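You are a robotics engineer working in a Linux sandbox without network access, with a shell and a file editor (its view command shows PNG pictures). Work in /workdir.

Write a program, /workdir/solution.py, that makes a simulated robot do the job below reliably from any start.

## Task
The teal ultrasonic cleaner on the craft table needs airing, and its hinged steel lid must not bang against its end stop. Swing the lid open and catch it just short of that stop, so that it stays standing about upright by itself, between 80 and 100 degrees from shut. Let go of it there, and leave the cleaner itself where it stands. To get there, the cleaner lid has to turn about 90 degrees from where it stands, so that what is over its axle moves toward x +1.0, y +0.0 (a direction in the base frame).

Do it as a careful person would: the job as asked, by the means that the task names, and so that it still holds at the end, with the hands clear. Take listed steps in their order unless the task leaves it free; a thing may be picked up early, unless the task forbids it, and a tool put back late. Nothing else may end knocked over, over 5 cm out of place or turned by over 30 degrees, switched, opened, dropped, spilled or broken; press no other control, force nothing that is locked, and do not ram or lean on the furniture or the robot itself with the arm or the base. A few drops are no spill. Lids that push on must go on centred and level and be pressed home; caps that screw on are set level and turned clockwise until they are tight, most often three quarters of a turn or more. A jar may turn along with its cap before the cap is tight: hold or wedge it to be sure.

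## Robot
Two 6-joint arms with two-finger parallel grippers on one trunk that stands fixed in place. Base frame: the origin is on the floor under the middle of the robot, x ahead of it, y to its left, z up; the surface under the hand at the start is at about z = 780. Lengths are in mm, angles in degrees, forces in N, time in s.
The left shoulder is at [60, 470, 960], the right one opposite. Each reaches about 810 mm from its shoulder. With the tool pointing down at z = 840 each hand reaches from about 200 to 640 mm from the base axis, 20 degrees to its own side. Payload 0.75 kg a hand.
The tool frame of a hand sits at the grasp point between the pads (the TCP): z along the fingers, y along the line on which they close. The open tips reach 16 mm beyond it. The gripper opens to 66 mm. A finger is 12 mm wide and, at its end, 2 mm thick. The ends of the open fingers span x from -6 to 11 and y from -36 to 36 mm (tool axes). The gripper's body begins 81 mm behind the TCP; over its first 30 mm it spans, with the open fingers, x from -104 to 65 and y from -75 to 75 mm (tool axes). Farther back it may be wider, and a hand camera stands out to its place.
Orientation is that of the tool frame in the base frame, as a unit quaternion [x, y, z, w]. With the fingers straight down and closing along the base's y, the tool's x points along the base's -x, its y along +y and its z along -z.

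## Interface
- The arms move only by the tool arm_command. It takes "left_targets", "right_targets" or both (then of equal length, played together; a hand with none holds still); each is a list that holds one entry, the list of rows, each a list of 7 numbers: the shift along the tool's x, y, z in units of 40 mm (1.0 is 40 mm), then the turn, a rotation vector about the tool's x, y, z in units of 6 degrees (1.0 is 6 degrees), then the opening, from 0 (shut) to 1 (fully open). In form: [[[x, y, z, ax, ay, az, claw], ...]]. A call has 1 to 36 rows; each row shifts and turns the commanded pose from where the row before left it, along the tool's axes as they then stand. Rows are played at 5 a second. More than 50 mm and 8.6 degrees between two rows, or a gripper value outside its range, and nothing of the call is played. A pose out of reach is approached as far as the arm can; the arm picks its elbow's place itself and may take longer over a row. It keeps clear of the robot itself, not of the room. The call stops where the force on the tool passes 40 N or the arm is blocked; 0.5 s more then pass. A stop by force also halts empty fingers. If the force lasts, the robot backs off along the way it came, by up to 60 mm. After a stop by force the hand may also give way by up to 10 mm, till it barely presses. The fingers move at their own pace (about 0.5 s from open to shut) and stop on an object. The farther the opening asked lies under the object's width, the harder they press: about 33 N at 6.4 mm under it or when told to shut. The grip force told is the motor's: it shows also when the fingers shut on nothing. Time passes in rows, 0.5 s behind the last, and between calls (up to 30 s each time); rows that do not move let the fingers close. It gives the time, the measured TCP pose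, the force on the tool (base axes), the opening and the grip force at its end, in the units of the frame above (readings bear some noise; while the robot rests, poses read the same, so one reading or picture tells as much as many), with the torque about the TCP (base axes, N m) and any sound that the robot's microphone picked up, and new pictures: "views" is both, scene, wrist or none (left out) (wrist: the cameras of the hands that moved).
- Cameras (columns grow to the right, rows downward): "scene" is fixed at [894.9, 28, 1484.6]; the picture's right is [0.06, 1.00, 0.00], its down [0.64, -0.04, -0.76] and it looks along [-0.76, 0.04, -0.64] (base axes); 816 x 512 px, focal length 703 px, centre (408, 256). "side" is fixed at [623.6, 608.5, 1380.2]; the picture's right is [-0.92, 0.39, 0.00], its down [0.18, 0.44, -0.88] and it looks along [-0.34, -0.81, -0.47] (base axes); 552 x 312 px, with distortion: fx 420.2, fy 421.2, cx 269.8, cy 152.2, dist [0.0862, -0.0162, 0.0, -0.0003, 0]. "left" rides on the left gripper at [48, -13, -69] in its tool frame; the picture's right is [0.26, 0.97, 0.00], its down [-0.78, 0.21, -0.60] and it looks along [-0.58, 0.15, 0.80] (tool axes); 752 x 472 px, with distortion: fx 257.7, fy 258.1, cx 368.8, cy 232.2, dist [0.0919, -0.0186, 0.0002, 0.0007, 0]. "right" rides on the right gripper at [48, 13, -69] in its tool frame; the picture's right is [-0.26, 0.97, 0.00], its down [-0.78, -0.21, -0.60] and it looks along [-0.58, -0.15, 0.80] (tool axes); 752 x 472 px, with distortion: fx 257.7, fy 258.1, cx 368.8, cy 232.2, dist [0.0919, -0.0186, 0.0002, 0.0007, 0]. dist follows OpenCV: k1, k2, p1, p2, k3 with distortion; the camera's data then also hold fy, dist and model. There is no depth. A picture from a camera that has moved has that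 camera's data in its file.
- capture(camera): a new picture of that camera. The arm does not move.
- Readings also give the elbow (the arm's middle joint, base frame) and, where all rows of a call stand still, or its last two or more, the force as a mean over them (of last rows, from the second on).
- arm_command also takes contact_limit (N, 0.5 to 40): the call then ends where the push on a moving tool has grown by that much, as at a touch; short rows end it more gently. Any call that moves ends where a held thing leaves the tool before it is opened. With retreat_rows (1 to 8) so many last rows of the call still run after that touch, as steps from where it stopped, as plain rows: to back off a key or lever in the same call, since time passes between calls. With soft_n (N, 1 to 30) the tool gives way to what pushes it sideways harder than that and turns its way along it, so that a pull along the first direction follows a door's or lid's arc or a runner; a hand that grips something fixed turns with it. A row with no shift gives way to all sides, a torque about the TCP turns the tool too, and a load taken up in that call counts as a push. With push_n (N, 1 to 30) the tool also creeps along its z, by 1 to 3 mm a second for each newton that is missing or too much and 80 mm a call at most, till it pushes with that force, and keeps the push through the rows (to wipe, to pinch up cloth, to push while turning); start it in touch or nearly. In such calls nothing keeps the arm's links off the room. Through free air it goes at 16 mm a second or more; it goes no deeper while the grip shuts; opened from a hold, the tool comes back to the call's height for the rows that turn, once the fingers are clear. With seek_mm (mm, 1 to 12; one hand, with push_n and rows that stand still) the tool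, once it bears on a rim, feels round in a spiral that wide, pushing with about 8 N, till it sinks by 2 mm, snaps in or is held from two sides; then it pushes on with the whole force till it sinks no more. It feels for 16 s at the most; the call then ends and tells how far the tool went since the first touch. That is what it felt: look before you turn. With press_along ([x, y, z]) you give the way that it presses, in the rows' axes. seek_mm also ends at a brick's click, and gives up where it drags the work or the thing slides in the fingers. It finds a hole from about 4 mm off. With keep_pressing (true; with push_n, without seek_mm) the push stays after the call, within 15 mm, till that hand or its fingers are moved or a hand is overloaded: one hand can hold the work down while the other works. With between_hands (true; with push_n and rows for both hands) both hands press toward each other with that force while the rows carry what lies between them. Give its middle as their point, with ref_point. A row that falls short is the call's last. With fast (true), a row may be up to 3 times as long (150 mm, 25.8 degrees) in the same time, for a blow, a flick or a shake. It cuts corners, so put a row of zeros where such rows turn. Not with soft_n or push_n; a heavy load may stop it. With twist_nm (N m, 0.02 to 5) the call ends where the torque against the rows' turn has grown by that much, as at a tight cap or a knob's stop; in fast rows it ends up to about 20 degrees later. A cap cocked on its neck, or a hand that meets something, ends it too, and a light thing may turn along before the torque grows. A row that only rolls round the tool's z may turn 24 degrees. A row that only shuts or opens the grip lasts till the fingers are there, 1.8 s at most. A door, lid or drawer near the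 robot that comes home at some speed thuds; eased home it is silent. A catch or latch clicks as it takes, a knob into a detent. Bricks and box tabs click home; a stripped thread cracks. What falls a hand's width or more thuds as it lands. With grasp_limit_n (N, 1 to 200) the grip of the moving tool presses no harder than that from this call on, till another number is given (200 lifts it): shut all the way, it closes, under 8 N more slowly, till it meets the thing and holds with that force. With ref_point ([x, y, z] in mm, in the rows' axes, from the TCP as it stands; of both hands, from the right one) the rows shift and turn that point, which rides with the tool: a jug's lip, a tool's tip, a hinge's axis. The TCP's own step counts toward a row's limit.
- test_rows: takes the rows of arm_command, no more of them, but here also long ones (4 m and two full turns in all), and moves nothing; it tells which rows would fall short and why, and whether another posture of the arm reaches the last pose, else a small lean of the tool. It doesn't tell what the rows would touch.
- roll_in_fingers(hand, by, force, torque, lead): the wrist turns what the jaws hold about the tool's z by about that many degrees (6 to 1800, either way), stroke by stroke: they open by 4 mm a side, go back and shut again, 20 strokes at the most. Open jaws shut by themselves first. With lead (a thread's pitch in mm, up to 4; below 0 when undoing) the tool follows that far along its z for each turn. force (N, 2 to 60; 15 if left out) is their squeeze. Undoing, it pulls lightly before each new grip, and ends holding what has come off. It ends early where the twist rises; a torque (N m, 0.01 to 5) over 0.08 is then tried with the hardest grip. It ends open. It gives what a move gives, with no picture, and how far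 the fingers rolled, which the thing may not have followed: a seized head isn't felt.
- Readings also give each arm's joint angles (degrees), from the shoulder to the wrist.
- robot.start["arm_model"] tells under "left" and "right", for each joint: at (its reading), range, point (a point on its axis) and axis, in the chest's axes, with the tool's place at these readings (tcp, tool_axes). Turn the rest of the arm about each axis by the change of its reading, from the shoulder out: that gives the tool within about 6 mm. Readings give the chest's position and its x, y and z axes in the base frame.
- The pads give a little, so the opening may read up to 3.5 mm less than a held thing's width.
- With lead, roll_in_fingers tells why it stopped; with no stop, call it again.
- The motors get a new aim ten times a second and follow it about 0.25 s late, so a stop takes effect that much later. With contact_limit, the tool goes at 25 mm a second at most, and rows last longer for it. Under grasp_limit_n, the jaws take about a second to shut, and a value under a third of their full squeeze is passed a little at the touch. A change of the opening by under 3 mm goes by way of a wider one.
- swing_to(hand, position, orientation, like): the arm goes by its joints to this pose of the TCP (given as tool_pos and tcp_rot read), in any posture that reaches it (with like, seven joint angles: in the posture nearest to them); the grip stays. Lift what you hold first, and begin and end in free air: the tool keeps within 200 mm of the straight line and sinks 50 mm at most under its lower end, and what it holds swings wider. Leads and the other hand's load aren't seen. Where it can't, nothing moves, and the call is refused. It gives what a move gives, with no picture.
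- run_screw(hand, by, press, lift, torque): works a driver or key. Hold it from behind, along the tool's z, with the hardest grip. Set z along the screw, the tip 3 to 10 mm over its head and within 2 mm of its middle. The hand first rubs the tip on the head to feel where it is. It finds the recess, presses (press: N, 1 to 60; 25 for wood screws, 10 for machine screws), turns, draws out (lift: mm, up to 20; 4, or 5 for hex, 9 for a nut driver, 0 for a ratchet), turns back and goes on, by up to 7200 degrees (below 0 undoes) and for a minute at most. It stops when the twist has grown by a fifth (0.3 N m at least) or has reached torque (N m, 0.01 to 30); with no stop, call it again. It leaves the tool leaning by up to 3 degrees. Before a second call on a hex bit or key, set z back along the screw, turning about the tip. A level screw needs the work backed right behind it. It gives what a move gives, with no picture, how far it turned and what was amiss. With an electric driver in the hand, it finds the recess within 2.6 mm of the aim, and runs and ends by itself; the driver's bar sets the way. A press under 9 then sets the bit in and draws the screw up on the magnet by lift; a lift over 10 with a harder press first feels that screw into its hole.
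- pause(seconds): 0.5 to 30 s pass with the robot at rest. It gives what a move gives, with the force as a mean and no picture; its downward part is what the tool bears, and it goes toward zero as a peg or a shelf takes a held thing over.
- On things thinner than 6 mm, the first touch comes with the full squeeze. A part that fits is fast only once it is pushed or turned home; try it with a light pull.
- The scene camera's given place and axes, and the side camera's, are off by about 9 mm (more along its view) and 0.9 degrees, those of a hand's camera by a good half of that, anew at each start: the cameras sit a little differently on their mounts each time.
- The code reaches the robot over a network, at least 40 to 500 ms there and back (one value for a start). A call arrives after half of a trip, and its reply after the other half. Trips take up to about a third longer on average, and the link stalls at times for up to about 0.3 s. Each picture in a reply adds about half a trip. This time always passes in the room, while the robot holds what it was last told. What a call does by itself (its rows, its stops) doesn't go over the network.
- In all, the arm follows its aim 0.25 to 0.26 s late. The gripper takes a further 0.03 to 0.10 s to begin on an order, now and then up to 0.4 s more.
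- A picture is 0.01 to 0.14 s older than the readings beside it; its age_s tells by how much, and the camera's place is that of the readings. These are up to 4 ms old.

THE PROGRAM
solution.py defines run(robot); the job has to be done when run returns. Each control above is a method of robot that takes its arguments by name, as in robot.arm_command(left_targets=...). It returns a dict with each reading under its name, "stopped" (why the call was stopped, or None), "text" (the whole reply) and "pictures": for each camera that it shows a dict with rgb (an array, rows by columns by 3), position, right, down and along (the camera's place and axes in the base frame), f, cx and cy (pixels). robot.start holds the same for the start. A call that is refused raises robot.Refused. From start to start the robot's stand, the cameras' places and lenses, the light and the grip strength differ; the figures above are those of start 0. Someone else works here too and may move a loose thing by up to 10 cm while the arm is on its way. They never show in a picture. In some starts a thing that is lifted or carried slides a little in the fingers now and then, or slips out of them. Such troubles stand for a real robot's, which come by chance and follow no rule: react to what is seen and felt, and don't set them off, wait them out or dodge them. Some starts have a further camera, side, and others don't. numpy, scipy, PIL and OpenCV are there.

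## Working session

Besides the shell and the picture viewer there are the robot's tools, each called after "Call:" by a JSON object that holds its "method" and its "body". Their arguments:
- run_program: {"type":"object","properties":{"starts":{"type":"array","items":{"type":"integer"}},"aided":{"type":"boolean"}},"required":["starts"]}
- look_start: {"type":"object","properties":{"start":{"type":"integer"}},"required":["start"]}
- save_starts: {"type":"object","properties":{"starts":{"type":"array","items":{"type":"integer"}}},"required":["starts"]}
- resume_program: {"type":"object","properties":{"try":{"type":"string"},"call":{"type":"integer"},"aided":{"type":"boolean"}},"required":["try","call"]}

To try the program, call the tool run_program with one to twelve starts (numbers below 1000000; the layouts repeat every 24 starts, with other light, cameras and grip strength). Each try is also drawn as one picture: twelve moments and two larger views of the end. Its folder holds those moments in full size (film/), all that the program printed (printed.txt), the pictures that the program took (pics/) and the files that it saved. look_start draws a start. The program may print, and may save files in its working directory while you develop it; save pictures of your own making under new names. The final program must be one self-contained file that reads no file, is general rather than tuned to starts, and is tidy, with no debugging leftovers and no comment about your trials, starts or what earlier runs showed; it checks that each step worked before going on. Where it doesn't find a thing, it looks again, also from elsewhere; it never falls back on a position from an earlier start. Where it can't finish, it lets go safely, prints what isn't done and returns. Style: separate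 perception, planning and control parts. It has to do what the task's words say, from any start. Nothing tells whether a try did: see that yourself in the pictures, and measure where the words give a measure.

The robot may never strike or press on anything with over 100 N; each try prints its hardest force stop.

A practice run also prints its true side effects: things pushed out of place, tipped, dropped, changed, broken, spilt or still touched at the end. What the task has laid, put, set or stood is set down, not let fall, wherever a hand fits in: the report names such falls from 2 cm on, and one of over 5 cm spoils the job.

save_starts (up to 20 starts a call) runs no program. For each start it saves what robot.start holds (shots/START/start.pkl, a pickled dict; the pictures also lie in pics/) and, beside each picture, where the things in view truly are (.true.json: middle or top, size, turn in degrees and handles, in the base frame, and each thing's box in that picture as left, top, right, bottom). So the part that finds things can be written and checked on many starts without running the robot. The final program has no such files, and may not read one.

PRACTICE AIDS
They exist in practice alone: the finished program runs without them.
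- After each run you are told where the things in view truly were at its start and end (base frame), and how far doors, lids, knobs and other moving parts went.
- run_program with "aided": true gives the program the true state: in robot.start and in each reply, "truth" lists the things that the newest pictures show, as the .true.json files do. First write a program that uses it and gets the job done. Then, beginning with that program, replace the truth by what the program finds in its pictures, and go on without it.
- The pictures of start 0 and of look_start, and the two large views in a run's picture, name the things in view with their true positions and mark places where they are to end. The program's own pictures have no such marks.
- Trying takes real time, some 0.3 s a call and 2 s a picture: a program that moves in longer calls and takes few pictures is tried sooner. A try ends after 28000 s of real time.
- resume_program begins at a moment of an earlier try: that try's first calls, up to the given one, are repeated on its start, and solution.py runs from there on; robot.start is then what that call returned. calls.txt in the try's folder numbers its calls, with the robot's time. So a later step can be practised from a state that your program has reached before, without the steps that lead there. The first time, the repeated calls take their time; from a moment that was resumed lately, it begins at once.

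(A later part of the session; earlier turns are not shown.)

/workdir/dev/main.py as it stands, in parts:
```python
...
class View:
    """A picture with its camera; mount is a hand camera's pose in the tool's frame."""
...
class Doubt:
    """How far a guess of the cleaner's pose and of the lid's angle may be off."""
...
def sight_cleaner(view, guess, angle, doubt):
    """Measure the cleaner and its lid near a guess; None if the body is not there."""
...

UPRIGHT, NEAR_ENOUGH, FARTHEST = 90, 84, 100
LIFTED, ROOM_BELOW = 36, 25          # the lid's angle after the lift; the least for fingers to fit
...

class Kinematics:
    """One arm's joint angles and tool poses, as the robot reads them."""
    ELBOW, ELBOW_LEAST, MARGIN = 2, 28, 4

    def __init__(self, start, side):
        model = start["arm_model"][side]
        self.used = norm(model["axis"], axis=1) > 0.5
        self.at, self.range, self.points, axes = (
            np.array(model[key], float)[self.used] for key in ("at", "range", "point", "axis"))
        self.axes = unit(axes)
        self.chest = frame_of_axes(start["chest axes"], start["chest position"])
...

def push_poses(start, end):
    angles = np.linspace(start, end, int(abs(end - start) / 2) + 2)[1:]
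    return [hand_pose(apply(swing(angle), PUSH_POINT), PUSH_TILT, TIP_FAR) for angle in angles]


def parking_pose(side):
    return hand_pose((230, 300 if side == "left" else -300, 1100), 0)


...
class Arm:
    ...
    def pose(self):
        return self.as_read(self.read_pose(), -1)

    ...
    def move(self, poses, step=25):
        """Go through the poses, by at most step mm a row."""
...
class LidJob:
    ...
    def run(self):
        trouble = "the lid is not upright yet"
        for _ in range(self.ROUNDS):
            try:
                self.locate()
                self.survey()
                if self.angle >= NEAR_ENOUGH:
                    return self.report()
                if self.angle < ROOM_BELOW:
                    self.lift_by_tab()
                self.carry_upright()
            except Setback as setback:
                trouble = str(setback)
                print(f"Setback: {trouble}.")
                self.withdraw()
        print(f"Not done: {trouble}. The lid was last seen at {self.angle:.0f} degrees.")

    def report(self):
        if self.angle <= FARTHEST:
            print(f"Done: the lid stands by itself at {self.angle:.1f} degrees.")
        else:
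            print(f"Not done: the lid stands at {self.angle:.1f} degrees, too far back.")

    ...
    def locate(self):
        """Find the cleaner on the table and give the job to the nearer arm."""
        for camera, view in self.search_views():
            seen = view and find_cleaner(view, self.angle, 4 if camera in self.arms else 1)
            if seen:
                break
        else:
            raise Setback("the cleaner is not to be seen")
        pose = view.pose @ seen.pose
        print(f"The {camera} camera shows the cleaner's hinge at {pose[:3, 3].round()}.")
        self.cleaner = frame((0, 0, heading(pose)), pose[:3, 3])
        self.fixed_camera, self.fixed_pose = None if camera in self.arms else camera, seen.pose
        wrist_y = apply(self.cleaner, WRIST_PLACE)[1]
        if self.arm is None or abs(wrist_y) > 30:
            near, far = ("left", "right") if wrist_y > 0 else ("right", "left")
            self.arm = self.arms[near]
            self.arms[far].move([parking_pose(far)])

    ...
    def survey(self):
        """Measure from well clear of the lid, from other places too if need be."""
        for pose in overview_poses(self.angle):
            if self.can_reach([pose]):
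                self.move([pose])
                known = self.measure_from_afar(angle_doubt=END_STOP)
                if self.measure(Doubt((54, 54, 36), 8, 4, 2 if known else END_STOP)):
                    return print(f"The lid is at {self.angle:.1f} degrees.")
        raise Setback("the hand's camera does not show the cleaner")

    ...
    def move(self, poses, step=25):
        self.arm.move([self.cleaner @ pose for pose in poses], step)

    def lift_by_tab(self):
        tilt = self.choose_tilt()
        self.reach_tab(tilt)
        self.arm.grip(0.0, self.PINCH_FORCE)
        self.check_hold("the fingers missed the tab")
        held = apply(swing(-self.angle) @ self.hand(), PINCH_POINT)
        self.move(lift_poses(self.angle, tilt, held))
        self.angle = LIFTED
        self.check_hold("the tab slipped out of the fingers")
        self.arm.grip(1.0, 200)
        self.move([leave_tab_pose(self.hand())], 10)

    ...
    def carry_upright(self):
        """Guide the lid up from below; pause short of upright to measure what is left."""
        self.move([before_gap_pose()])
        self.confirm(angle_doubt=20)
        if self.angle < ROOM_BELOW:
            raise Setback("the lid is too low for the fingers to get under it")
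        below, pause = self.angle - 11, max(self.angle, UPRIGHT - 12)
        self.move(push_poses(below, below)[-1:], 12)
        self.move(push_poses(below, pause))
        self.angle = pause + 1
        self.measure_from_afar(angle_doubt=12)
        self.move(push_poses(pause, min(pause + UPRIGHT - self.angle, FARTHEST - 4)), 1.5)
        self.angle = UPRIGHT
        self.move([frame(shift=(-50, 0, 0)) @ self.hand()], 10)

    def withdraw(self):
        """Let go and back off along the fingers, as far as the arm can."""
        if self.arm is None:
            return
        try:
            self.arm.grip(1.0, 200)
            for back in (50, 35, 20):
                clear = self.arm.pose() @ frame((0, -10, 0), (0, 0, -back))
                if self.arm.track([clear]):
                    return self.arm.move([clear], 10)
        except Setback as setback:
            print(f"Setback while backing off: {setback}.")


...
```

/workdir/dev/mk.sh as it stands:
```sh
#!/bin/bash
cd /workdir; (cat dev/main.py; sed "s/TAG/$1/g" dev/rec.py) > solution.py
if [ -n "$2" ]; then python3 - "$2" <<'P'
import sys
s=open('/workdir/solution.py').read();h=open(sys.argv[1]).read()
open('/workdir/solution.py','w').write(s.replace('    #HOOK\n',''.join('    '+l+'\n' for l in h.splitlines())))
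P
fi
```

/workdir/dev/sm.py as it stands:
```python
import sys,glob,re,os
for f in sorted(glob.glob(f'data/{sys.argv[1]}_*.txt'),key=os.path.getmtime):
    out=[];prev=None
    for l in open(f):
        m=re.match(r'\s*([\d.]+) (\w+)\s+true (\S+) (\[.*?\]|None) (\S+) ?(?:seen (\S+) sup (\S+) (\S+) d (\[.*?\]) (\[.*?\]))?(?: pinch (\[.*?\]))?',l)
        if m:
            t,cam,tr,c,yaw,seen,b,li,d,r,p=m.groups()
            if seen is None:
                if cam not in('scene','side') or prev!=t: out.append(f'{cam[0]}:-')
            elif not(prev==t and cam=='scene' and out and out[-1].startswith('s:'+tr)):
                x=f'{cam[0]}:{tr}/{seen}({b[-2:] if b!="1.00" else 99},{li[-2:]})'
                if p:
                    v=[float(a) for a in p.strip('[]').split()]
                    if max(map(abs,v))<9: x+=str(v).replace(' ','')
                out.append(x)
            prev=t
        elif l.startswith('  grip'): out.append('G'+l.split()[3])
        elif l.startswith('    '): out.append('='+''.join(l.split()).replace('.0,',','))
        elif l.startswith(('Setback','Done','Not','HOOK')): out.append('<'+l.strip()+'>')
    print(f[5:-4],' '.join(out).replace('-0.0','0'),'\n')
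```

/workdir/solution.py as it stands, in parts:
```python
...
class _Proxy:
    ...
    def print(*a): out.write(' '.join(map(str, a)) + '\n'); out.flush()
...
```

```bash
cd /workdir && python3 - <<'P'
s=open('dev/main.py').read()
def rep(a,b,n=1):
    global s
    assert s.count(a)==n,(a,s.count(a))
    s=s.replace(a,b)
def span(a,b,new):
    global s
    i=s.index(a);j=s.index(b,i);s=s[:i]+new+s[j:]
span('UPRIGHT, NEAR_ENOUGH, FARTHEST =','\n\nclass Kinematics','''UPRIGHT = 90                            # the lid's angle to aim at
NEAR_ENOUGH, FARTHEST = 84, 100         # between these the lid is left standing
LIFTED = 36                             # how far the lid is lifted by its tab
ROOM_BELOW = 25                         # from this angle on the fingers fit under the lid
PINCH_POINT = np.array([3, 0, 10.5])    # between the pads, in the tool's frame
TAB_POINT = np.array([-101.5, 0, 15])   # where the pads hold the tab, in the lid's frame
PUSH_POINT = np.array([-80, 0, -2.3])   # where the fingertips bear on the lid from below
PUSH_TILT = 62                          # the fingers' tilt while they do so
WRIST_PLACE = (-250, 0, 150)            # about where the wrist is while the hand works
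''')
rep('''                    return print(f"The lid is at {self.angle:.1f} degrees.")
''','''                    return
''')
rep('''                if self.angle >= NEAR_ENOUGH:
                    return self.report()
''','''                if self.angle >= NEAR_ENOUGH:
                    self.report()
                    return
''')
rep('''        print(f"The {camera} camera shows the cleaner's hinge at {pose[:3, 3].round()}.")
''','')
rep('''        self.fixed_camera, self.fixed_pose = None if camera in self.arms else camera, seen.pose
''','''        self.fixed_camera = None if camera in self.arms else camera
        self.fixed_pose = seen.pose
''')
rep('''        below, pause = self.angle - 11, max(self.angle, UPRIGHT - 12)
''','''        start = min(self.angle, NEAR_ENOUGH)
        below, pause = start - 11, max(start, UPRIGHT - 12)
''')
rep('''                    return self.arm.move([clear], 10)
''','''                    self.arm.move([clear], 10)
                    return
''')
rep('''    def lift_by_tab(self):
''','''    def lift_by_tab(self):
        """Pinch the tab across its width, raise the lid part of the way and let go."""
''')
rep('''def push_poses(start, end):
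''','''def push_poses(start, end):
    """The open fingertips along the lid's arc, after the start angle and up to the end."""
''')
rep('''def parking_pose(side):
''','''def parking_pose(side):
    """In the base frame: out of the other hand's way and of the cameras' sight lines."""
''')
open('dev/main.py','w').write(s)
P
awk 'length>100' dev/main.py; cp dev/main.py solution.py && python3 -c "import solution" && python3 -m pyflakes solution.py; wc -l solution.py; grep -n -i -E "truth|open\(|pickle|trial|start [0-9]|debug" solution.py
```

```text
862 solution.py
python3.13: No module named pyflakes
```

Call:
{"method": "run_program", "body": {"starts": [100,101,102,103,104,105,106,107,108,109,110,111]}}

```text
start 100: the program ran to its end; ended at 53 s after 26 calls; force stops 0; side effects: none; picture: runs/014_start100/film.png
truly, at the start (base frame, mm): cleaner lid middle [469.0, 0.0, 879.0], turned to -0.0 degrees (shut 0.0, open 105.0); cleaner start key middle [401.0, -50.0, 875.0], slid to -0.0 (shut 0.0, open 2.0); ultrasonic cleaner middle [456.0, 0.0, 827.0], turned -90.0 degrees; blue bead jar lid middle [300.0, -410.0, 837.0], turned -90.0 degrees; blue bead jar middle [300.0, -410.0, 810.0], turned -90.0 degrees; brass bead bangle middle [525.0, -230.0, 783.0], turned -90.0 degrees; ultrasonic cleaner cord middle [567.0, -55.0, 800.0]; bead box lid middle [621.0, 173.0, 805.0], turned to -0.0 degrees (shut 0.0, open 170.0); bead dish middle [450.0, -370.0, 796.0], turned -90.0 degrees; red bead box middle [621.0, 170.0, 792.0], turned -91.0 degrees
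truly, at the end (base frame, mm): cleaner lid middle [525.0, 0.0, 935.0], turned to 89.4 degrees (shut 0.0, open 105.0); cleaner start key middle [401.0, -50.0, 875.0], slid to -0.0 (shut 0.0, open 2.0); ultrasonic cleaner middle [456.0, 0.0, 827.0], turned -90.0 degrees; ultrasonic cleaner cord middle [567.0, -55.0, 800.0]; brass bead bangle middle [525.0, -230.0, 783.0], turned -90.0 degrees; ultrasonic cleaner plug middle [650.0, -30.0, 801.0], turned -89.0 degrees; bead box lid middle [621.0, 173.0, 805.0], turned to -0.0 degrees (shut 0.0, open 170.0); red bead box middle [621.0, 170.0, 792.0], turned -91.0 degrees
truly, parts that move: cleaner lid turns from 0 (shut) to 105 (open) degrees: -0 at the start, -0 to 89.4 on the way, 89.4 at the end; cleaner start key slides from 0 (shut) to 2 (open) mm: -0 at the start, -0 to -0 on the way, -0 at the end; bead box lid turns from 0 (shut) to 170 (open) degrees: -0 at the start, -0 to -0 on the way, -0 at the end; bead scale tare button slides from 0 (shut) to 2 (open) mm: -0 at the start, -0 to -0 on the way, -0 at the end
Done: the lid stands by itself at 89.4 degrees.

start 101: the program ran to its end; ended at 51 s after 27 calls; force stops 0; side effects: none; picture: runs/014_start101/film.png
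truly, at the start (base frame, mm): cleaner lid middle [469.0, -50.0, 879.0], turned to -0.0 degrees (shut 0.0, open 105.0); cleaner start key middle [401.0, -100.0, 875.0], slid to -0.0 (shut 0.0, open 2.0); ultrasonic cleaner middle [456.0, -50.0, 827.0], turned -90.0 degrees; blue bead jar lid middle [300.0, -460.0, 837.0], turned -90.0 degrees; brass bead bangle middle [525.0, -280.0, 783.0], turned -90.0 degrees; bead dish middle [450.0, -420.0, 796.0], turned -90.0 degrees; blue bead jar middle [300.0, -460.0, 810.0], turned -90.0 degrees; ultrasonic cleaner cord middle [567.0, -105.0, 800.0]; bead scale tare button middle [604.0, -325.0, 799.0], slid to -0.0 (shut 0.0, open 2.0); red bead jar lid middle [320.0, -580.0, 837.0], turned -90.0 degrees; ultrasonic cleaner plug middle [650.0, -80.0, 801.0], turned -89.0 degrees
truly, at the end (base frame, mm): cleaner lid middle [526.0, -50.0, 935.0], turned to 90.2 degrees (shut 0.0, open 105.0); cleaner start key middle [401.0, -100.0, 875.0], slid to -0.0 (shut 0.0, open 2.0); ultrasonic cleaner middle [456.0, -50.0, 827.0], turned -90.0 degrees; ultrasonic cleaner cord middle [567.0, -105.0, 800.0]; brass bead bangle middle [525.0, -280.0, 783.0], turned -90.0 degrees; bead box lid middle [621.0, 123.0, 805.0], turned to -0.0 degrees (shut 0.0, open 170.0); red bead box middle [621.0, 120.0, 792.0], turned -91.0 degrees
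truly, parts that move: cleaner lid turns from 0 (shut) to 105 (open) degrees: -0 at the start, -0 to 90.2 on the way, 90.2 at the end; cleaner start key slides from 0 (shut) to 2 (open) mm: -0 at the start, -0 to -0 on the way, -0 at the end; bead scale tare button slides from 0 (shut) to 2 (open) mm: -0 at the start, -0 to -0 on the way, -0 at the end; bead box lid turns from 0 (shut) to 170 (open) degrees: -0 at the start, -0 to -0 on the way, -0 at the end
Done: the lid stands by itself at 89.6 degrees.

start 102: the program ran to its end; ended at 48 s after 26 calls; force stops 0; side effects: none; picture: runs/014_start102/film.png
truly, at the start (base frame, mm): cleaner lid middle [469.0, 0.0, 879.0], turned to -0.0 degrees (shut 0.0, open 105.0); cleaner start key middle [401.0, -50.0, 875.0], slid to -0.0 (shut 0.0, open 2.0); ultrasonic cleaner middle [456.0, 0.0, 827.0], turned -90.0 degrees; blue bead jar lid middle [300.0, -410.0, 837.0], turned -90.0 degrees; blue bead jar middle [300.0, -410.0, 810.0], turned -90.0 degrees; brass bead bangle middle [525.0, -230.0, 783.0], turned -90.0 degrees; ultrasonic cleaner cord middle [567.0, -55.0, 800.0]; bead dish middle [450.0, -370.0, 796.0], turned -90.0 degrees
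truly, at the end (base frame, mm): cleaner lid middle [526.0, 0.0, 935.0], turned to 90.6 degrees (shut 0.0, open 105.0); cleaner start key middle [401.0, -50.0, 875.0], slid to -0.0 (shut 0.0, open 2.0); ultrasonic cleaner middle [455.0, 0.0, 827.0], turned -90.0 degrees; blue bead jar lid middle [300.0, -410.0, 837.0], turned -90.0 degrees; blue bead jar middle [300.0, -410.0, 810.0], turned -90.0 degrees; red bead jar lid middle [320.0, -530.0, 837.0], turned -90.0 degrees; ultrasonic cleaner cord middle [567.0, -55.0, 800.0]; red bead jar middle [320.0, -530.0, 810.0], turned -90.0 degrees; bead dish middle [450.0, -370.0, 796.0], turned -90.0 degrees; brass bead bangle middle [525.0, -230.0, 783.0], turned -90.0 degrees; ultrasonic cleaner plug middle [650.0, -30.0, 801.0], turned -89.0 degrees; bead box lid middle [621.0, 173.0, 805.0], turned to -0.0 degrees (shut 0.0, open 170.0); red bead box middle [621.0, 170.0, 792.0], turned -91.0 degrees
truly, parts that move: cleaner lid turns from 0 (shut) to 105 (open) degrees: -0 at the start, -0 to 90.6 on the way, 90.6 at the end; cleaner start key slides from 0 (shut) to 2 (open) mm: -0 at the start, -0 to -0 on the way, -0 at the end; bead box lid turns from 0 (shut) to 170 (open) degrees: -0 at the start, -0 to -0 on the way, -0 at the end; bead scale tare button slides from 0 (shut) to 2 (open) mm: -0 at the start, -0 to -0 on the way, -0 at the end
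Done: the lid stands by itself at 89.4 degrees.

start 103: the program ran to its end; ended at 51 s after 27 calls; force stops 0; side effects: none; picture: runs/014_start103/film.png
truly, at the start (base frame, mm): cleaner lid middle [469.0, -50.0, 879.0], turned to -0.0 degrees (shut 0.0, open 105.0); cleaner start key middle [401.0, -100.0, 875.0], slid to -0.0 (shut 0.0, open 2.0); ultrasonic cleaner middle [456.0, -50.0, 827.0], turned -90.0 degrees; blue bead jar lid middle [300.0, -460.0, 837.0], turned -90.0 degrees; brass bead bangle middle [525.0, -280.0, 783.0], turned -90.0 degrees; ultrasonic cleaner cord middle [567.0, -105.0, 800.0]; blue bead jar middle [300.0, -460.0, 810.0], turned -90.0 degrees; bead dish middle [450.0, -420.0, 796.0], turned -90.0 degrees; bead scale tare button middle [604.0, -325.0, 799.0], slid to -0.0 (shut 0.0, open 2.0); bead box lid middle [621.0, 123.0, 805.0], turned to -0.0 degrees (shut 0.0, open 170.0); ultrasonic cleaner plug middle [650.0, -80.0, 801.0], turned -89.0 degrees; red bead box middle [621.0, 120.0, 792.0], turned -91.0 degrees
truly, at the end (base frame, mm): cleaner lid middle [524.0, -49.0, 935.0], turned to 88.7 degrees (shut 0.0, open 105.0); cleaner start key middle [401.0, -100.0, 875.0], slid to -0.0 (shut 0.0, open 2.0); ultrasonic cleaner middle [455.0, -50.0, 827.0], turned -89.0 degrees; ultrasonic cleaner cord middle [567.0, -104.0, 800.0]; ultrasonic cleaner plug middle [650.0, -80.0, 801.0], turned -89.0 degrees; brass bead bangle middle [525.0, -280.0, 783.0], turned -90.0 degrees; bead box lid middle [621.0, 123.0, 805.0], turned to -0.0 degrees (shut 0.0, open 170.0); red bead box middle [621.0, 120.0, 792.0], turned -91.0 degrees
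truly, parts that move: cleaner lid turns from 0 (shut) to 105 (open) degrees: -0 at the start, -0 to 88.7 on the way, 88.7 at the end; cleaner start key slides from 0 (shut) to 2 (open) mm: -0 at the start, -0 to -0 on the way, -0 at the end; bead scale tare button slides from 0 (shut) to 2 (open) mm: -0 at the start, -0 to -0 on the way, -0 at the end; bead box lid turns from 0 (shut) to 170 (open) degrees: -0 at the start, -0 to -0 on the way, -0 at the end
Done: the lid stands by itself at 88.4 degrees.

start 104: the program ran to its end; ended at 56 s after 30 calls; force stops 0; side effects: none; picture: runs/014_start104/film.png
truly, at the start (base frame, mm): cleaner lid middle [469.0, 0.0, 879.0], turned to -0.0 degrees (shut 0.0, open 105.0); cleaner start key middle [401.0, -50.0, 875.0], slid to -0.0 (shut 0.0, open 2.0); ultrasonic cleaner middle [456.0, 0.0, 827.0], turned -90.0 degrees; blue bead jar lid middle [300.0, -410.0, 837.0], turned -90.0 degrees; ultrasonic cleaner cord middle [567.0, -55.0, 800.0]; brass bead bangle middle [525.0, -230.0, 783.0], turned -90.0 degrees; blue bead jar middle [300.0, -410.0, 810.0], turned -90.0 degrees
truly, at the end (base frame, mm): cleaner lid middle [524.0, 0.0, 935.0], turned to 88.4 degrees (shut 0.0, open 105.0); cleaner start key middle [401.0, -50.0, 875.0], slid to -0.0 (shut 0.0, open 2.0); ultrasonic cleaner middle [455.0, 0.0, 827.0], turned -90.0 degrees; ultrasonic cleaner cord middle [567.0, -54.0, 800.0]; brass bead bangle middle [525.0, -230.0, 783.0], turned -90.0 degrees; ultrasonic cleaner plug middle [650.0, -30.0, 801.0], turned -89.0 degrees; bead box lid middle [621.0, 173.0, 805.0], turned to -0.0 degrees (shut 0.0, open 170.0); red bead box middle [621.0, 170.0, 792.0],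 turned -91.0 degrees
truly, parts that move: cleaner lid turns from 0 (shut) to 105 (open) degrees: -0 at the start, -0 to 88.4 on the way, 88.4 at the end; cleaner start key slides from 0 (shut) to 2 (open) mm: -0 at the start, -0 to -0 on the way, -0 at the end; bead box lid turns from 0 (shut) to 170 (open) degrees: -0 at the start, -0 to -0 on the way, -0 at the end; bead scale tare button slides from 0 (shut) to 2 (open) mm: -0 at the start, -0 to -0 on the way, -0 at the end
Done: the lid stands by itself at 88.4 degrees.

start 105: the program ran to its end; ended at 50 s after 27 calls; force stops 0; side effects: none; picture: runs/014_start105/film.png
truly, at the start (base frame, mm): cleaner lid middle [469.0, -50.0, 879.0], turned to -0.0 degrees (shut 0.0, open 105.0); cleaner start key middle [401.0, -100.0, 875.0], slid to -0.0 (shut 0.0, open 2.0); blue bead jar lid middle [300.0, -460.0, 837.0], turned -90.0 degrees; ultrasonic cleaner middle [456.0, -50.0, 827.0], turned -90.0 degrees; brass bead bangle middle [525.0, -280.0, 783.0], turned -90.0 degrees; bead dish middle [450.0, -420.0, 796.0], turned -90.0 degrees; blue bead jar middle [300.0, -460.0, 810.0], turned -90.0 degrees; ultrasonic cleaner cord middle [567.0, -105.0, 800.0]; bead scale tare button middle [604.0, -325.0, 799.0], slid to -0.0 (shut 0.0, open 2.0); red bead jar lid middle [320.0, -580.0, 837.0], turned -90.0 degrees; ultrasonic cleaner plug middle [650.0, -80.0, 801.0], turned -89.0 degrees; bead box lid middle [621.0, 123.0, 805.0], turned to -0.0 degrees (shut 0.0, open 170.0); red bead jar middle [320.0, -580.0, 810.0], turned -90.0 degrees; resin pendant mould middle [590.0, -460.0, 785.0], turned -82.0 degrees
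truly, at the end (base frame, mm): cleaner lid middle [526.0, -50.0, 935.0], turned to 90.2 degrees (shut 0.0, open 105.0); cleaner start key middle [401.0, -100.0, 875.0], slid to -0.0 (shut 0.0, open 2.0); ultrasonic cleaner middle [456.0, -50.0, 827.0], turned -90.0 degrees; ultrasonic cleaner cord middle [567.0, -105.0, 800.0]; ultrasonic cleaner plug middle [650.0, -80.0, 801.0], turned -89.0 degrees; brass bead bangle middle [525.0, -280.0, 783.0], turned -90.0 degrees; bead box lid middle [621.0, 123.0, 805.0], turned to -0.0 degrees (shut 0.0, open 170.0); red bead box middle [621.0, 120.0, 792.0], turned -91.0 degrees
truly, parts that move: cleaner lid turns from 0 (shut) to 105 (open) degrees: -0 at the start, -0 to 90.2 on the way, 90.2 at the end; cleaner start key slides from 0 (shut) to 2 (open) mm: -0 at the start, -0 to -0 on the way, -0 at the end; bead scale tare button slides from 0 (shut) to 2 (open) mm: -0 at the start, -0 to -0 on the way, -0 at the end; bead box lid turns from 0 (shut) to 170 (open) degrees: -0 at the start, -0 to -0 on the way, -0 at the end
Done: the lid stands by itself at 90.2 degrees.

start 106: the program ran to its end; ended at 54 s after 26 calls; force stops 0; side effects: none; picture: runs/014_start106/film.png
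truly, at the start (base frame, mm): cleaner lid middle [469.0, 0.0, 879.0], turned to -0.0 degrees (shut 0.0, open 105.0); cleaner start key middle [401.0, -50.0, 875.0], slid to -0.0 (shut 0.0, open 2.0); ultrasonic cleaner middle [456.0, 0.0, 827.0], turned -90.0 degrees; blue bead jar lid middle [300.0, -410.0, 837.0], turned -90.0 degrees; blue bead jar middle [300.0, -410.0, 810.0], turned -90.0 degrees; brass bead bangle middle [525.0, -230.0, 783.0], turned -90.0 degrees; ultrasonic cleaner cord middle [567.0, -55.0, 800.0]; bead dish middle [450.0, -370.0, 796.0], turned -90.0 degrees
truly, at the end (base frame, mm): cleaner lid middle [526.0, 0.0, 935.0], turned to 91.0 degrees (shut 0.0, open 105.0); cleaner start key middle [401.0, -50.0, 875.0], slid to -0.0 (shut 0.0, open 2.0); ultrasonic cleaner middle [456.0, 0.0, 827.0], turned -90.0 degrees; blue bead jar lid middle [300.0, -410.0, 837.0], turned -90.0 degrees; blue bead jar middle [300.0, -410.0, 810.0], turned -90.0 degrees; ultrasonic cleaner cord middle [567.0, -55.0, 800.0]; red bead jar lid middle [320.0, -530.0, 837.0], turned -90.0 degrees; red bead jar middle [320.0, -530.0, 810.0], turned -90.0 degrees; bead dish middle [450.0, -370.0, 796.0], turned -90.0 degrees; ultrasonic cleaner plug middle [650.0, -30.0, 801.0], turned -89.0 degrees; bead box lid middle [621.0, 173.0, 805.0], turned to -0.0 degrees (shut 0.0, open 170.0); brass bead bangle middle [525.0, -230.0, 783.0], turned -90.0 degrees; red bead box middle [621.0, 170.0, 792.0], turned -91.0 degrees
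truly, parts that move: cleaner lid turns from 0 (shut) to 105 (open) degrees: -0 at the start, -0 to 91 on the way, 91 at the end; cleaner start key slides from 0 (shut) to 2 (open) mm: -0 at the start, -0 to -0 on the way, -0 at the end; bead box lid turns from 0 (shut) to 170 (open) degrees: -0 at the start, -0 to -0 on the way, -0 at the end; bead scale tare button slides from 0 (shut) to 2 (open) mm: -0 at the start, -0 to -0 on the way, -0 at the end
Done: the lid stands by itself at 90.4 degrees.

start 107: the program ran to its end; ended at 49 s after 27 calls; force stops 0; side effects: none; picture: runs/014_start107/film.png
truly, at the start (base frame, mm): cleaner lid middle [469.0, -50.0, 879.0], turned to -0.0 degrees (shut 0.0, open 105.0); cleaner start key middle [401.0, -100.0, 875.0], slid to -0.0 (shut 0.0, open 2.0); ultrasonic cleaner middle [456.0, -50.0, 827.0], turned -90.0 degrees; blue bead jar lid middle [300.0, -460.0, 837.0], turned -90.0 degrees; brass bead bangle middle [525.0, -280.0, 783.0], turned -90.0 degrees; blue bead jar middle [300.0, -460.0, 810.0], turned -90.0 degrees; ultrasonic cleaner cord middle [567.0, -105.0, 800.0]; bead dish middle [450.0, -420.0, 796.0], turned -90.0 degrees; bead scale tare button middle [604.0, -325.0, 799.0], slid to -0.0 (shut 0.0, open 2.0); bead box lid middle [621.0, 123.0, 805.0], turned to -0.0 degrees (shut 0.0, open 170.0)
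truly, at the end (base frame, mm): cleaner lid middle [527.0, -50.0, 935.0], turned to 91.8 degrees (shut 0.0, open 105.0); cleaner start key middle [401.0, -100.0, 875.0], slid to -0.0 (shut 0.0, open 2.0); ultrasonic cleaner middle [455.0, -50.0, 827.0], turned -90.0 degrees; ultrasonic cleaner cord middle [567.0, -105.0, 800.0]; ultrasonic cleaner plug middle [650.0, -80.0, 801.0], turned -89.0 degrees; brass bead bangle middle [525.0, -280.0, 783.0], turned -90.0 degrees; bead box lid middle [621.0, 123.0, 805.0], turned to -0.0 degrees (shut 0.0, open 170.0); red bead box middle [621.0, 120.0, 792.0], turned -91.0 degrees
truly, parts that move: cleaner lid turns from 0 (shut) to 105 (open) degrees: -0 at the start, -0 to 91.8 on the way, 91.8 at the end; cleaner start key slides from 0 (shut) to 2 (open) mm: -0 at the start, -0 to -0 on the way, -0 at the end; bead scale tare button slides from 0 (shut) to 2 (open) mm: -0 at the start, -0 to -0 on the way, -0 at the end; bead box lid turns from 0 (shut) to 170 (open) degrees: -0 at the start, -0 to -0 on the way, -0 at the end
Done: the lid stands by itself at 91.2 degrees.

start 108: the program ran to its end; ended at 54 s after 32 calls; force stops 0; side effects: none; picture: runs/014_start108/film.png
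truly, at the start (base frame, mm): cleaner lid middle [469.0, 0.0, 879.0], turned to -0.0 degrees (shut 0.0, open 105.0); cleaner start key middle [401.0, -50.0, 875.0], slid to -0.0 (shut 0.0, open 2.0); ultrasonic cleaner middle [456.0, 0.0, 827.0], turned -90.0 degrees; blue bead jar lid middle [300.0, -410.0, 837.0], turned -90.0 degrees; blue bead jar middle [300.0, -410.0, 810.0], turned -90.0 degrees; brass bead bangle middle [525.0, -230.0, 783.0], turned -90.0 degrees; bead dish middle [450.0, -370.0, 796.0], turned -90.0 degrees; ultrasonic cleaner cord middle [567.0, -55.0, 800.0]; bead scale tare button middle [604.0, -275.0, 799.0], slid to -0.0 (shut 0.0, open 2.0); red bead jar lid middle [320.0, -530.0, 837.0], turned -90.0 degrees
truly, at the end (base frame, mm): cleaner lid middle [527.0, 0.0, 935.0], turned to 92.2 degrees (shut 0.0, open 105.0); cleaner start key middle [401.0, -50.0, 875.0], slid to -0.0 (shut 0.0, open 2.0); ultrasonic cleaner middle [455.0, 0.0, 827.0], turned -90.0 degrees; ultrasonic cleaner cord middle [567.0, -54.0, 800.0]; ultrasonic cleaner plug middle [650.0, -30.0, 801.0], turned -89.0 degrees; brass bead bangle middle [525.0, -230.0, 783.0], turned -90.0 degrees; bead box lid middle [621.0, 173.0, 805.0], turned to -0.0 degrees (shut 0.0, open 170.0); red bead box middle [621.0, 170.0, 792.0], turned -91.0 degrees; bead scale tare button middle [604.0, -275.0, 799.0], slid to -0.0 (shut 0.0, open 2.0)
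truly, parts that move: cleaner lid turns from 0 (shut) to 105 (open) degrees: -0 at the start, -0 to 92.2 on the way, 92.2 at the end; cleaner start key slides from 0 (shut) to 2 (open) mm: -0 at the start, -0 to -0 on the way, -0 at the end; bead scale tare button slides from 0 (shut) to 2 (open) mm: -0 at the start, -0 to -0 on the way, -0 at the end; bead box lid turns from 0 (shut) to 170 (open) degrees: -0 at the start, -0 to -0 on the way, -0 at the end
Done: the lid stands by itself at 91.7 degrees.

start 109: the program ran to its end; ended at 55 s after 31 calls; force stops 0; side effects: none; picture: runs/014_start109/film.png
truly, at the start (base frame, mm): cleaner lid middle [469.0, -50.0, 879.0], turned to -0.0 degrees (shut 0.0, open 105.0); cleaner start key middle [401.0, -100.0, 875.0], slid to -0.0 (shut 0.0, open 2.0); ultrasonic cleaner middle [456.0, -50.0, 827.0], turned -90.0 degrees; ultrasonic cleaner cord middle [567.0, -105.0, 800.0]; blue bead jar lid middle [300.0, -460.0, 837.0], turned -90.0 degrees; brass bead bangle middle [525.0, -280.0, 783.0], turned -90.0 degrees; blue bead jar middle [300.0, -460.0, 810.0], turned -90.0 degrees
truly, at the end (base frame, mm): cleaner lid middle [525.0, -50.0, 935.0], turned to 89.7 degrees (shut 0.0, open 105.0); cleaner start key middle [401.0, -100.0, 875.0], slid to -0.0 (shut 0.0, open 2.0); ultrasonic cleaner middle [456.0, -50.0, 827.0], turned -90.0 degrees; ultrasonic cleaner cord middle [567.0, -105.0, 800.0]; ultrasonic cleaner plug middle [650.0, -80.0, 801.0], turned -89.0 degrees; brass bead bangle middle [525.0, -280.0, 783.0], turned -90.0 degrees; bead box lid middle [621.0, 123.0, 805.0], turned to -0.0 degrees (shut 0.0, open 170.0); red bead box middle [621.0, 120.0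, 792.0], turned -91.0 degrees
truly, parts that move: cleaner lid turns from 0 (shut) to 105 (open) degrees: -0 at the start, -0 to 89.7 on the way, 89.7 at the end; cleaner start key slides from 0 (shut) to 2 (open) mm: -0 at the start, -0 to -0 on the way, -0 at the end; bead box lid turns from 0 (shut) to 170 (open) degrees: -0 at the start, -0 to -0 on the way, -0 at the end; bead scale tare button slides from 0 (shut) to 2 (open) mm: -0 at the start, -0 to -0 on the way, -0 at the end
Done: the lid stands by itself at 89.2 degrees.

start 110: the program ran to its end; ended at 58 s after 26 calls; force stops 0; side effects: none; picture: runs/014_start110/film.png
truly, at the start (base frame, mm): cleaner lid middle [469.0, 0.0, 879.0], turned to -0.0 degrees (shut 0.0, open 105.0); cleaner start key middle [401.0, -50.0, 875.0], slid to -0.0 (shut 0.0, open 2.0); ultrasonic cleaner middle [456.0, 0.0, 827.0], turned -90.0 degrees; blue bead jar lid middle [300.0, -410.0, 837.0], turned -90.0 degrees; ultrasonic cleaner cord middle [567.0, -55.0, 800.0]; bead box lid middle [621.0, 173.0, 805.0], turned to -0.0 degrees (shut 0.0, open 170.0); brass bead bangle middle [525.0, -230.0, 783.0], turned -90.0 degrees; blue bead jar middle [300.0, -410.0, 810.0], turned -90.0 degrees; red bead box middle [621.0, 170.0, 792.0], turned -91.0 degrees; bead dish middle [450.0, -370.0, 796.0], turned -90.0 degrees
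truly, at the end (base frame, mm): cleaner lid middle [527.0, 0.0, 935.0], turned to 91.5 degrees (shut 0.0, open 105.0); cleaner start key middle [401.0, -50.0, 875.0], slid to -0.0 (shut 0.0, open 2.0); ultrasonic cleaner middle [456.0, 0.0, 827.0], turned -90.0 degrees; ultrasonic cleaner cord middle [567.0, -55.0, 800.0]; brass bead bangle middle [525.0, -230.0, 783.0], turned -90.0 degrees; bead box lid middle [621.0, 173.0, 805.0], turned to -0.0 degrees (shut 0.0, open 170.0); red bead box middle [621.0, 170.0, 792.0], turned -91.0 degrees
truly, parts that move: cleaner lid turns from 0 (shut) to 105 (open) degrees: -0 at the start, -0 to 91.5 on the way, 91.5 at the end; cleaner start key slides from 0 (shut) to 2 (open) mm: -0 at the start, -0 to -0 on the way, -0 at the end; bead box lid turns from 0 (shut) to 170 (open) degrees: -0 at the start, -0 to -0 on the way, -0 at the end; bead scale tare button slides from 0 (shut) to 2 (open) mm: -0 at the start, -0 to -0 on the way, -0 at the end
Done: the lid stands by itself at 91.3 degrees.

start 111: the program ran to its end; ended at 77 s after 42 calls; force stops 0; side effects: none; picture: runs/014_start111/film.png
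truly, at the start (base frame, mm): cleaner lid middle [469.0, -50.0, 879.0], turned to -0.0 degrees (shut 0.0, open 105.0); cleaner start key middle [401.0, -100.0, 875.0], slid to -0.0 (shut 0.0, open 2.0); ultrasonic cleaner middle [456.0, -50.0, 827.0], turned -90.0 degrees; blue bead jar lid middle [300.0, -460.0, 837.0], turned -90.0 degrees; brass bead bangle middle [525.0, -280.0, 783.0], turned -90.0 degrees; ultrasonic cleaner cord middle [567.0, -105.0, 800.0]; blue bead jar middle [300.0, -460.0, 810.0], turned -90.0 degrees; bead dish middle [450.0, -420.0, 796.0], turned -90.0 degrees; bead scale tare button middle [604.0, -325.0, 799.0], slid to -0.0 (shut 0.0, open 2.0); ultrasonic cleaner plug middle [650.0, -80.0, 801.0], turned -89.0 degrees; bead box lid middle [621.0, 123.0, 805.0], turned to -0.0 degrees (shut 0.0, open 170.0)
truly, at the end (base frame, mm): cleaner lid middle [527.0, -50.0, 935.0], turned to 91.1 degrees (shut 0.0, open 105.0); cleaner start key middle [401.0, -100.0, 875.0], slid to -0.0 (shut 0.0, open 2.0); ultrasonic cleaner middle [456.0, -50.0, 827.0], turned -90.0 degrees; ultrasonic cleaner cord middle [567.0, -105.0, 800.0]; ultrasonic cleaner plug middle [650.0, -80.0, 801.0], turned -89.0 degrees; brass bead bangle middle [525.0, -280.0, 783.0], turned -90.0 degrees; bead box lid middle [621.0, 123.0, 805.0], turned to -0.0 degrees (shut 0.0, open 170.0); red bead box middle [621.0, 120.0, 792.0], turned -91.0 degrees; bead scale tare button middle [604.0, -325.0, 799.0], slid to -0.0 (shut 0.0, open 2.0)
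truly, parts that move: cleaner lid turns from 0 (shut) to 105 (open) degrees: -0 at the start, -0 to 91.1 on the way, 91.1 at the end; cleaner start key slides from 0 (shut) to 2 (open) mm: -0 at the start, -0 to -0 on the way, -0 at the end; bead scale tare button slides from 0 (shut) to 2 (open) mm: -0 at the start, -0 to -0 on the way, -0 at the end; bead box lid turns from 0 (shut) to 170 (open) degrees: -0 at the start, -0 to -0 on the way, -0 at the end
Setback: the cleaner does not look as expected.
Done: the lid stands by itself at 90.9 degrees.
```

```bash
cd /workdir && cut -c1-110 runs/014_start111/calls.txt | head -30; ls runs/014_start111/pics | grep png | tr '\n' ' '
```

```text
1 0.3 s capture
2 6.1 s arm_command
3 8.4 s arm_command
4 8.8 s capture
5 10.0 s capture
6 12.3 s arm_command
7 12.7 s capture
8 14.7 s arm_command
9 16.8 s arm_command
10 17.2 s capture
11 21.1 s arm_command
12 23.0 s arm_command
13 23.4 s capture
14 24.5 s capture
15 26.6 s arm_command
16 27.0 s capture
17 29.3 s arm_command
18 29.7 s capture
19 32.2 s arm_command
20 32.6 s capture
21 34.3 s arm_command
22 34.8 s capture
23 36.3 s arm_command
24 36.7 s capture
25 38.3 s arm_command
26 38.6 s capture
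27 42.9 s arm_command
28 47.0 s arm_command
29 48.6 s arm_command
30 50.5 s arm_command
000_left.png 000_right.png 000_scene.png 000_side.png 001_scene.png 005_scene.png 006_right.png 008_right.png 012_scene.png 016_scene.png 017_right.png 019_right.png 022_right.png 024_right.png 027_right.png 029_right.png 031_right.png 039_right.png 044_scene.png 048_scene.png 052_scene.png 053_right.png 
```

View /workdir/runs/014_start111/film.png

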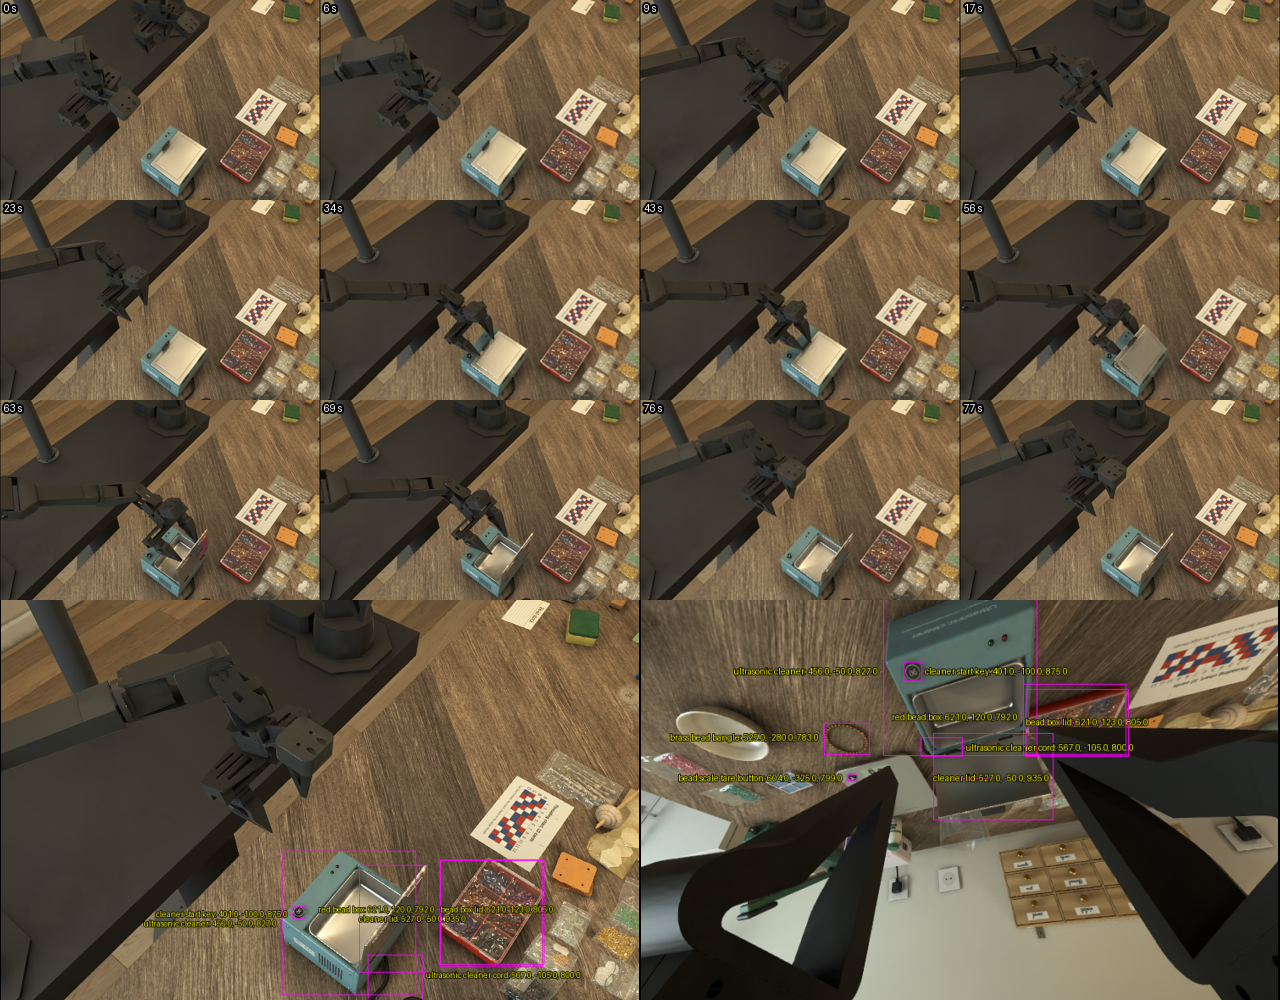

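```bash
cd /workdir && python3 - <<'P'
import json
print({s:json.load(open(f'shots/{s}/pics/000_scene.true.json'))['things'][0]['pivot'][1] for s in range(40)})
P
cp solution.py dev/final_v1.py; dev/mk.sh h
```

```text
{0: 50.0, 1: 0.0, 2: -50.0, 3: 50.0, 4: 0.0, 5: -50.0, 6: 0.0, 7: -50.0, 8: 0.0, 9: -50.0, 10: 0.0, 11: -50.0, 12: 0.0, 13: -50.0, 14: 0.0, 15: -50.0, 16: 0.0, 17: -50.0, 18: 0.0, 19: -50.0, 20: 0.0, 21: -50.0, 22: -50.0, 23: -50.0, 24: 50.0, 25: 0.0, 26: -50.0, 27: 50.0, 28: 0.0, 29: -50.0, 30: 0.0, 31: -50.0, 32: 0.0, 33: -50.0, 34: 0.0, 35: -50.0, 36: 0.0, 37: -50.0, 38: 0.0, 39: -50.0}
```

Call:
{"method": "run_program", "body": {"starts": [111], "aided": true}}

```text
start 111: the program ran to its end; ended at 76 s after 43 calls; force stops 0; side effects: none; picture: runs/015_start111/film.png
truly, at the start (base frame, mm): cleaner lid middle [469.0, -50.0, 879.0], turned to -0.0 degrees (shut 0.0, open 105.0); cleaner start key middle [401.0, -100.0, 875.0], slid to -0.0 (shut 0.0, open 2.0); ultrasonic cleaner middle [456.0, -50.0, 827.0], turned -90.0 degrees; blue bead jar lid middle [300.0, -460.0, 837.0], turned -90.0 degrees; brass bead bangle middle [525.0, -280.0, 783.0], turned -90.0 degrees; ultrasonic cleaner cord middle [567.0, -105.0, 800.0]; blue bead jar middle [300.0, -460.0, 810.0], turned -90.0 degrees; bead dish middle [450.0, -420.0, 796.0], turned -90.0 degrees; bead scale tare button middle [604.0, -325.0, 799.0], slid to -0.0 (shut 0.0, open 2.0); ultrasonic cleaner plug middle [650.0, -80.0, 801.0], turned -89.0 degrees; bead box lid middle [621.0, 123.0, 805.0], turned to -0.0 degrees (shut 0.0, open 170.0)
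truly, at the end (base frame, mm): cleaner lid middle [527.0, -50.0, 935.0], turned to 91.8 degrees (shut 0.0, open 105.0); cleaner start key middle [401.0, -100.0, 875.0], slid to -0.0 (shut 0.0, open 2.0); ultrasonic cleaner middle [456.0, -50.0, 827.0], turned -90.0 degrees; ultrasonic cleaner cord middle [567.0, -105.0, 800.0]; ultrasonic cleaner plug middle [650.0, -80.0, 801.0], turned -89.0 degrees; brass bead bangle middle [525.0, -280.0, 783.0], turned -90.0 degrees; bead box lid middle [621.0, 123.0, 805.0], turned to -0.0 degrees (shut 0.0, open 170.0); red bead box middle [621.0, 120.0, 792.0], turned -91.0 degrees
truly, parts that move: cleaner lid turns from 0 (shut) to 105 (open) degrees: -0 at the start, -0 to 91.8 on the way, 91.8 at the end; cleaner start key slides from 0 (shut) to 2 (open) mm: -0 at the start, -0 to -0 on the way, -0 at the end; bead scale tare button slides from 0 (shut) to 2 (open) mm: -0 at the start, -0 to -0 on the way, -0 at the end; bead box lid turns from 0 (shut) to 170 (open) degrees: -0 at the start, -0 to -0 on the way, -0 at the end
```

```bash
cd /workdir && cp dev/final_v1.py solution.py; python3 dev/sm.py h; grep right data/h_*.txt | head -4 | cut -c1-170
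```

```text
h_6344 s:0/1.3(99,65) s:0/5.3(99,66) r:0/5.2(99,40) r:0/5.3(89,26) <Setback: the cleaner does not look as expected.> G66.1 =0[456,-50,827.0]-90.0 s:0/2.4(99,63) s:0/2.4(99,65) r:0/0.0(94,64) r:0/0.1(89,64) r:0/0.1(94,77) r:0/0.1(79,65)[1.7,1.9,1.2] r:0/0.2(78,65)[-2.2,-0.2,-3.6] r:0/0.1(83,67)[1.0,-0.3,1.7] G31.9 =0.3[456,-50,827.0]-90.0 G66.0 =32.1[456,-50,827.0]-90.0 r:32.1/32.5(84,73) s:80.5/80.2(87,73) s:91.8/91.5(93,65) s:91.8/91.0(98,60) r:91.8/91.0(85,76) <Done: the lid stands by itself at 91.0 degrees.> 

    8.1 right true -0.0 [456.0, -50.0, 827.0] -90.0 seen 5.2 sup 0.99 0.40 d [  0.8 -17.2  -4.7] [ 3.9  2.1 -5.7] pinch [-114.5   12.1   65.6] drift 0.0
   11.7 right true -0.0 [456.0, -50.0, 827.0] -90.0 seen 5.3 sup 0.89 0.26 d [ 2.2 -2.  -1.2] [ 0.6  0.8 -0.2] pinch [-52.2  -0.6  44.6] drift 1.4
   22.6 right true -0.0 [456.0, -50.0, 827.0] -90.0 seen 0.0 sup 0.94 0.64 d [1.5 1.  1.6] [-0.6 -0.8 -0.2] pinch [-101.3    0.2   86.6] drift 1.9
   26.4 right true -0.0 [456.0, -50.0, 827.0] -90.0 seen 0.1 sup 0.89 0.64 d [ 0.4 -4.  -2.6] [1.8 1.2 1.2] pinch [-46.4   4.3  50.2] drift 1.0
```

```bash
cd /workdir && sed -i 's/8, 4, 2 if known else END_STOP/8, 4, 12 if known else END_STOP/' dev/main.py && grep -n "if known" dev/main.py && cat > dev/t12.py <<'P'
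import sys,pickle,glob;sys.path.insert(0,'dev')
from main import *
R=[]
for f in sorted(glob.glob(f'data/{sys.argv[1]}_*.pkl')):
    for i,L in enumerate(pickle.load(open(f,'rb'))):
        if L['mount'] is not None and L['doubt'][0][0]==54 and L['pose'] is not None:
            v=View(L['pic'],L['mount'])
            for d in (-5.3,5.3):
                r=sight_cleaner(v,L['guess'],max(0,L['true']+d),Doubt(*L['doubt'],12))
                e=(r.angle-L['true'],r.body_support,r.lid_support) if r else (99,0,0);R.append(e)
                if abs(e[0])>1.5 or e[2]<.5: print(f,i,L['true'],d,np.round(e,2))
R=np.array(R);print(len(R),R.min(0).round(2),R.max(0).round(2))
P
(python3 dev/t12.py '[dgh]' > /tmp/o1 2>&1 & python3 dev/t12.py '[ef]' > /tmp/o2 2>&1; wait); cat /tmp/o1 /tmp/o2
```

```text
769:                if self.measure(Doubt((54, 54, 36), 8, 4, 12 if known else END_STOP)):
data/d_7439.pkl 25 90.7 5.3 [1.63 0.87 0.74]
62 [-0.6   0.84  0.58] [1.63 1.   0.83]
54 [-0.68  0.81  0.63] [1.1  1.   0.83]
```

```bash
cd /workdir && cp dev/main.py solution.py && cp solution.py dev/final_v2.py && python3 -c "import solution" && diff dev/final_v1.py solution.py
```

```text
769c769
<                 if self.measure(Doubt((54, 54, 36), 8, 4, 2 if known else END_STOP)):
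---
>                 if self.measure(Doubt((54, 54, 36), 8, 4, 12 if known else END_STOP)):
```

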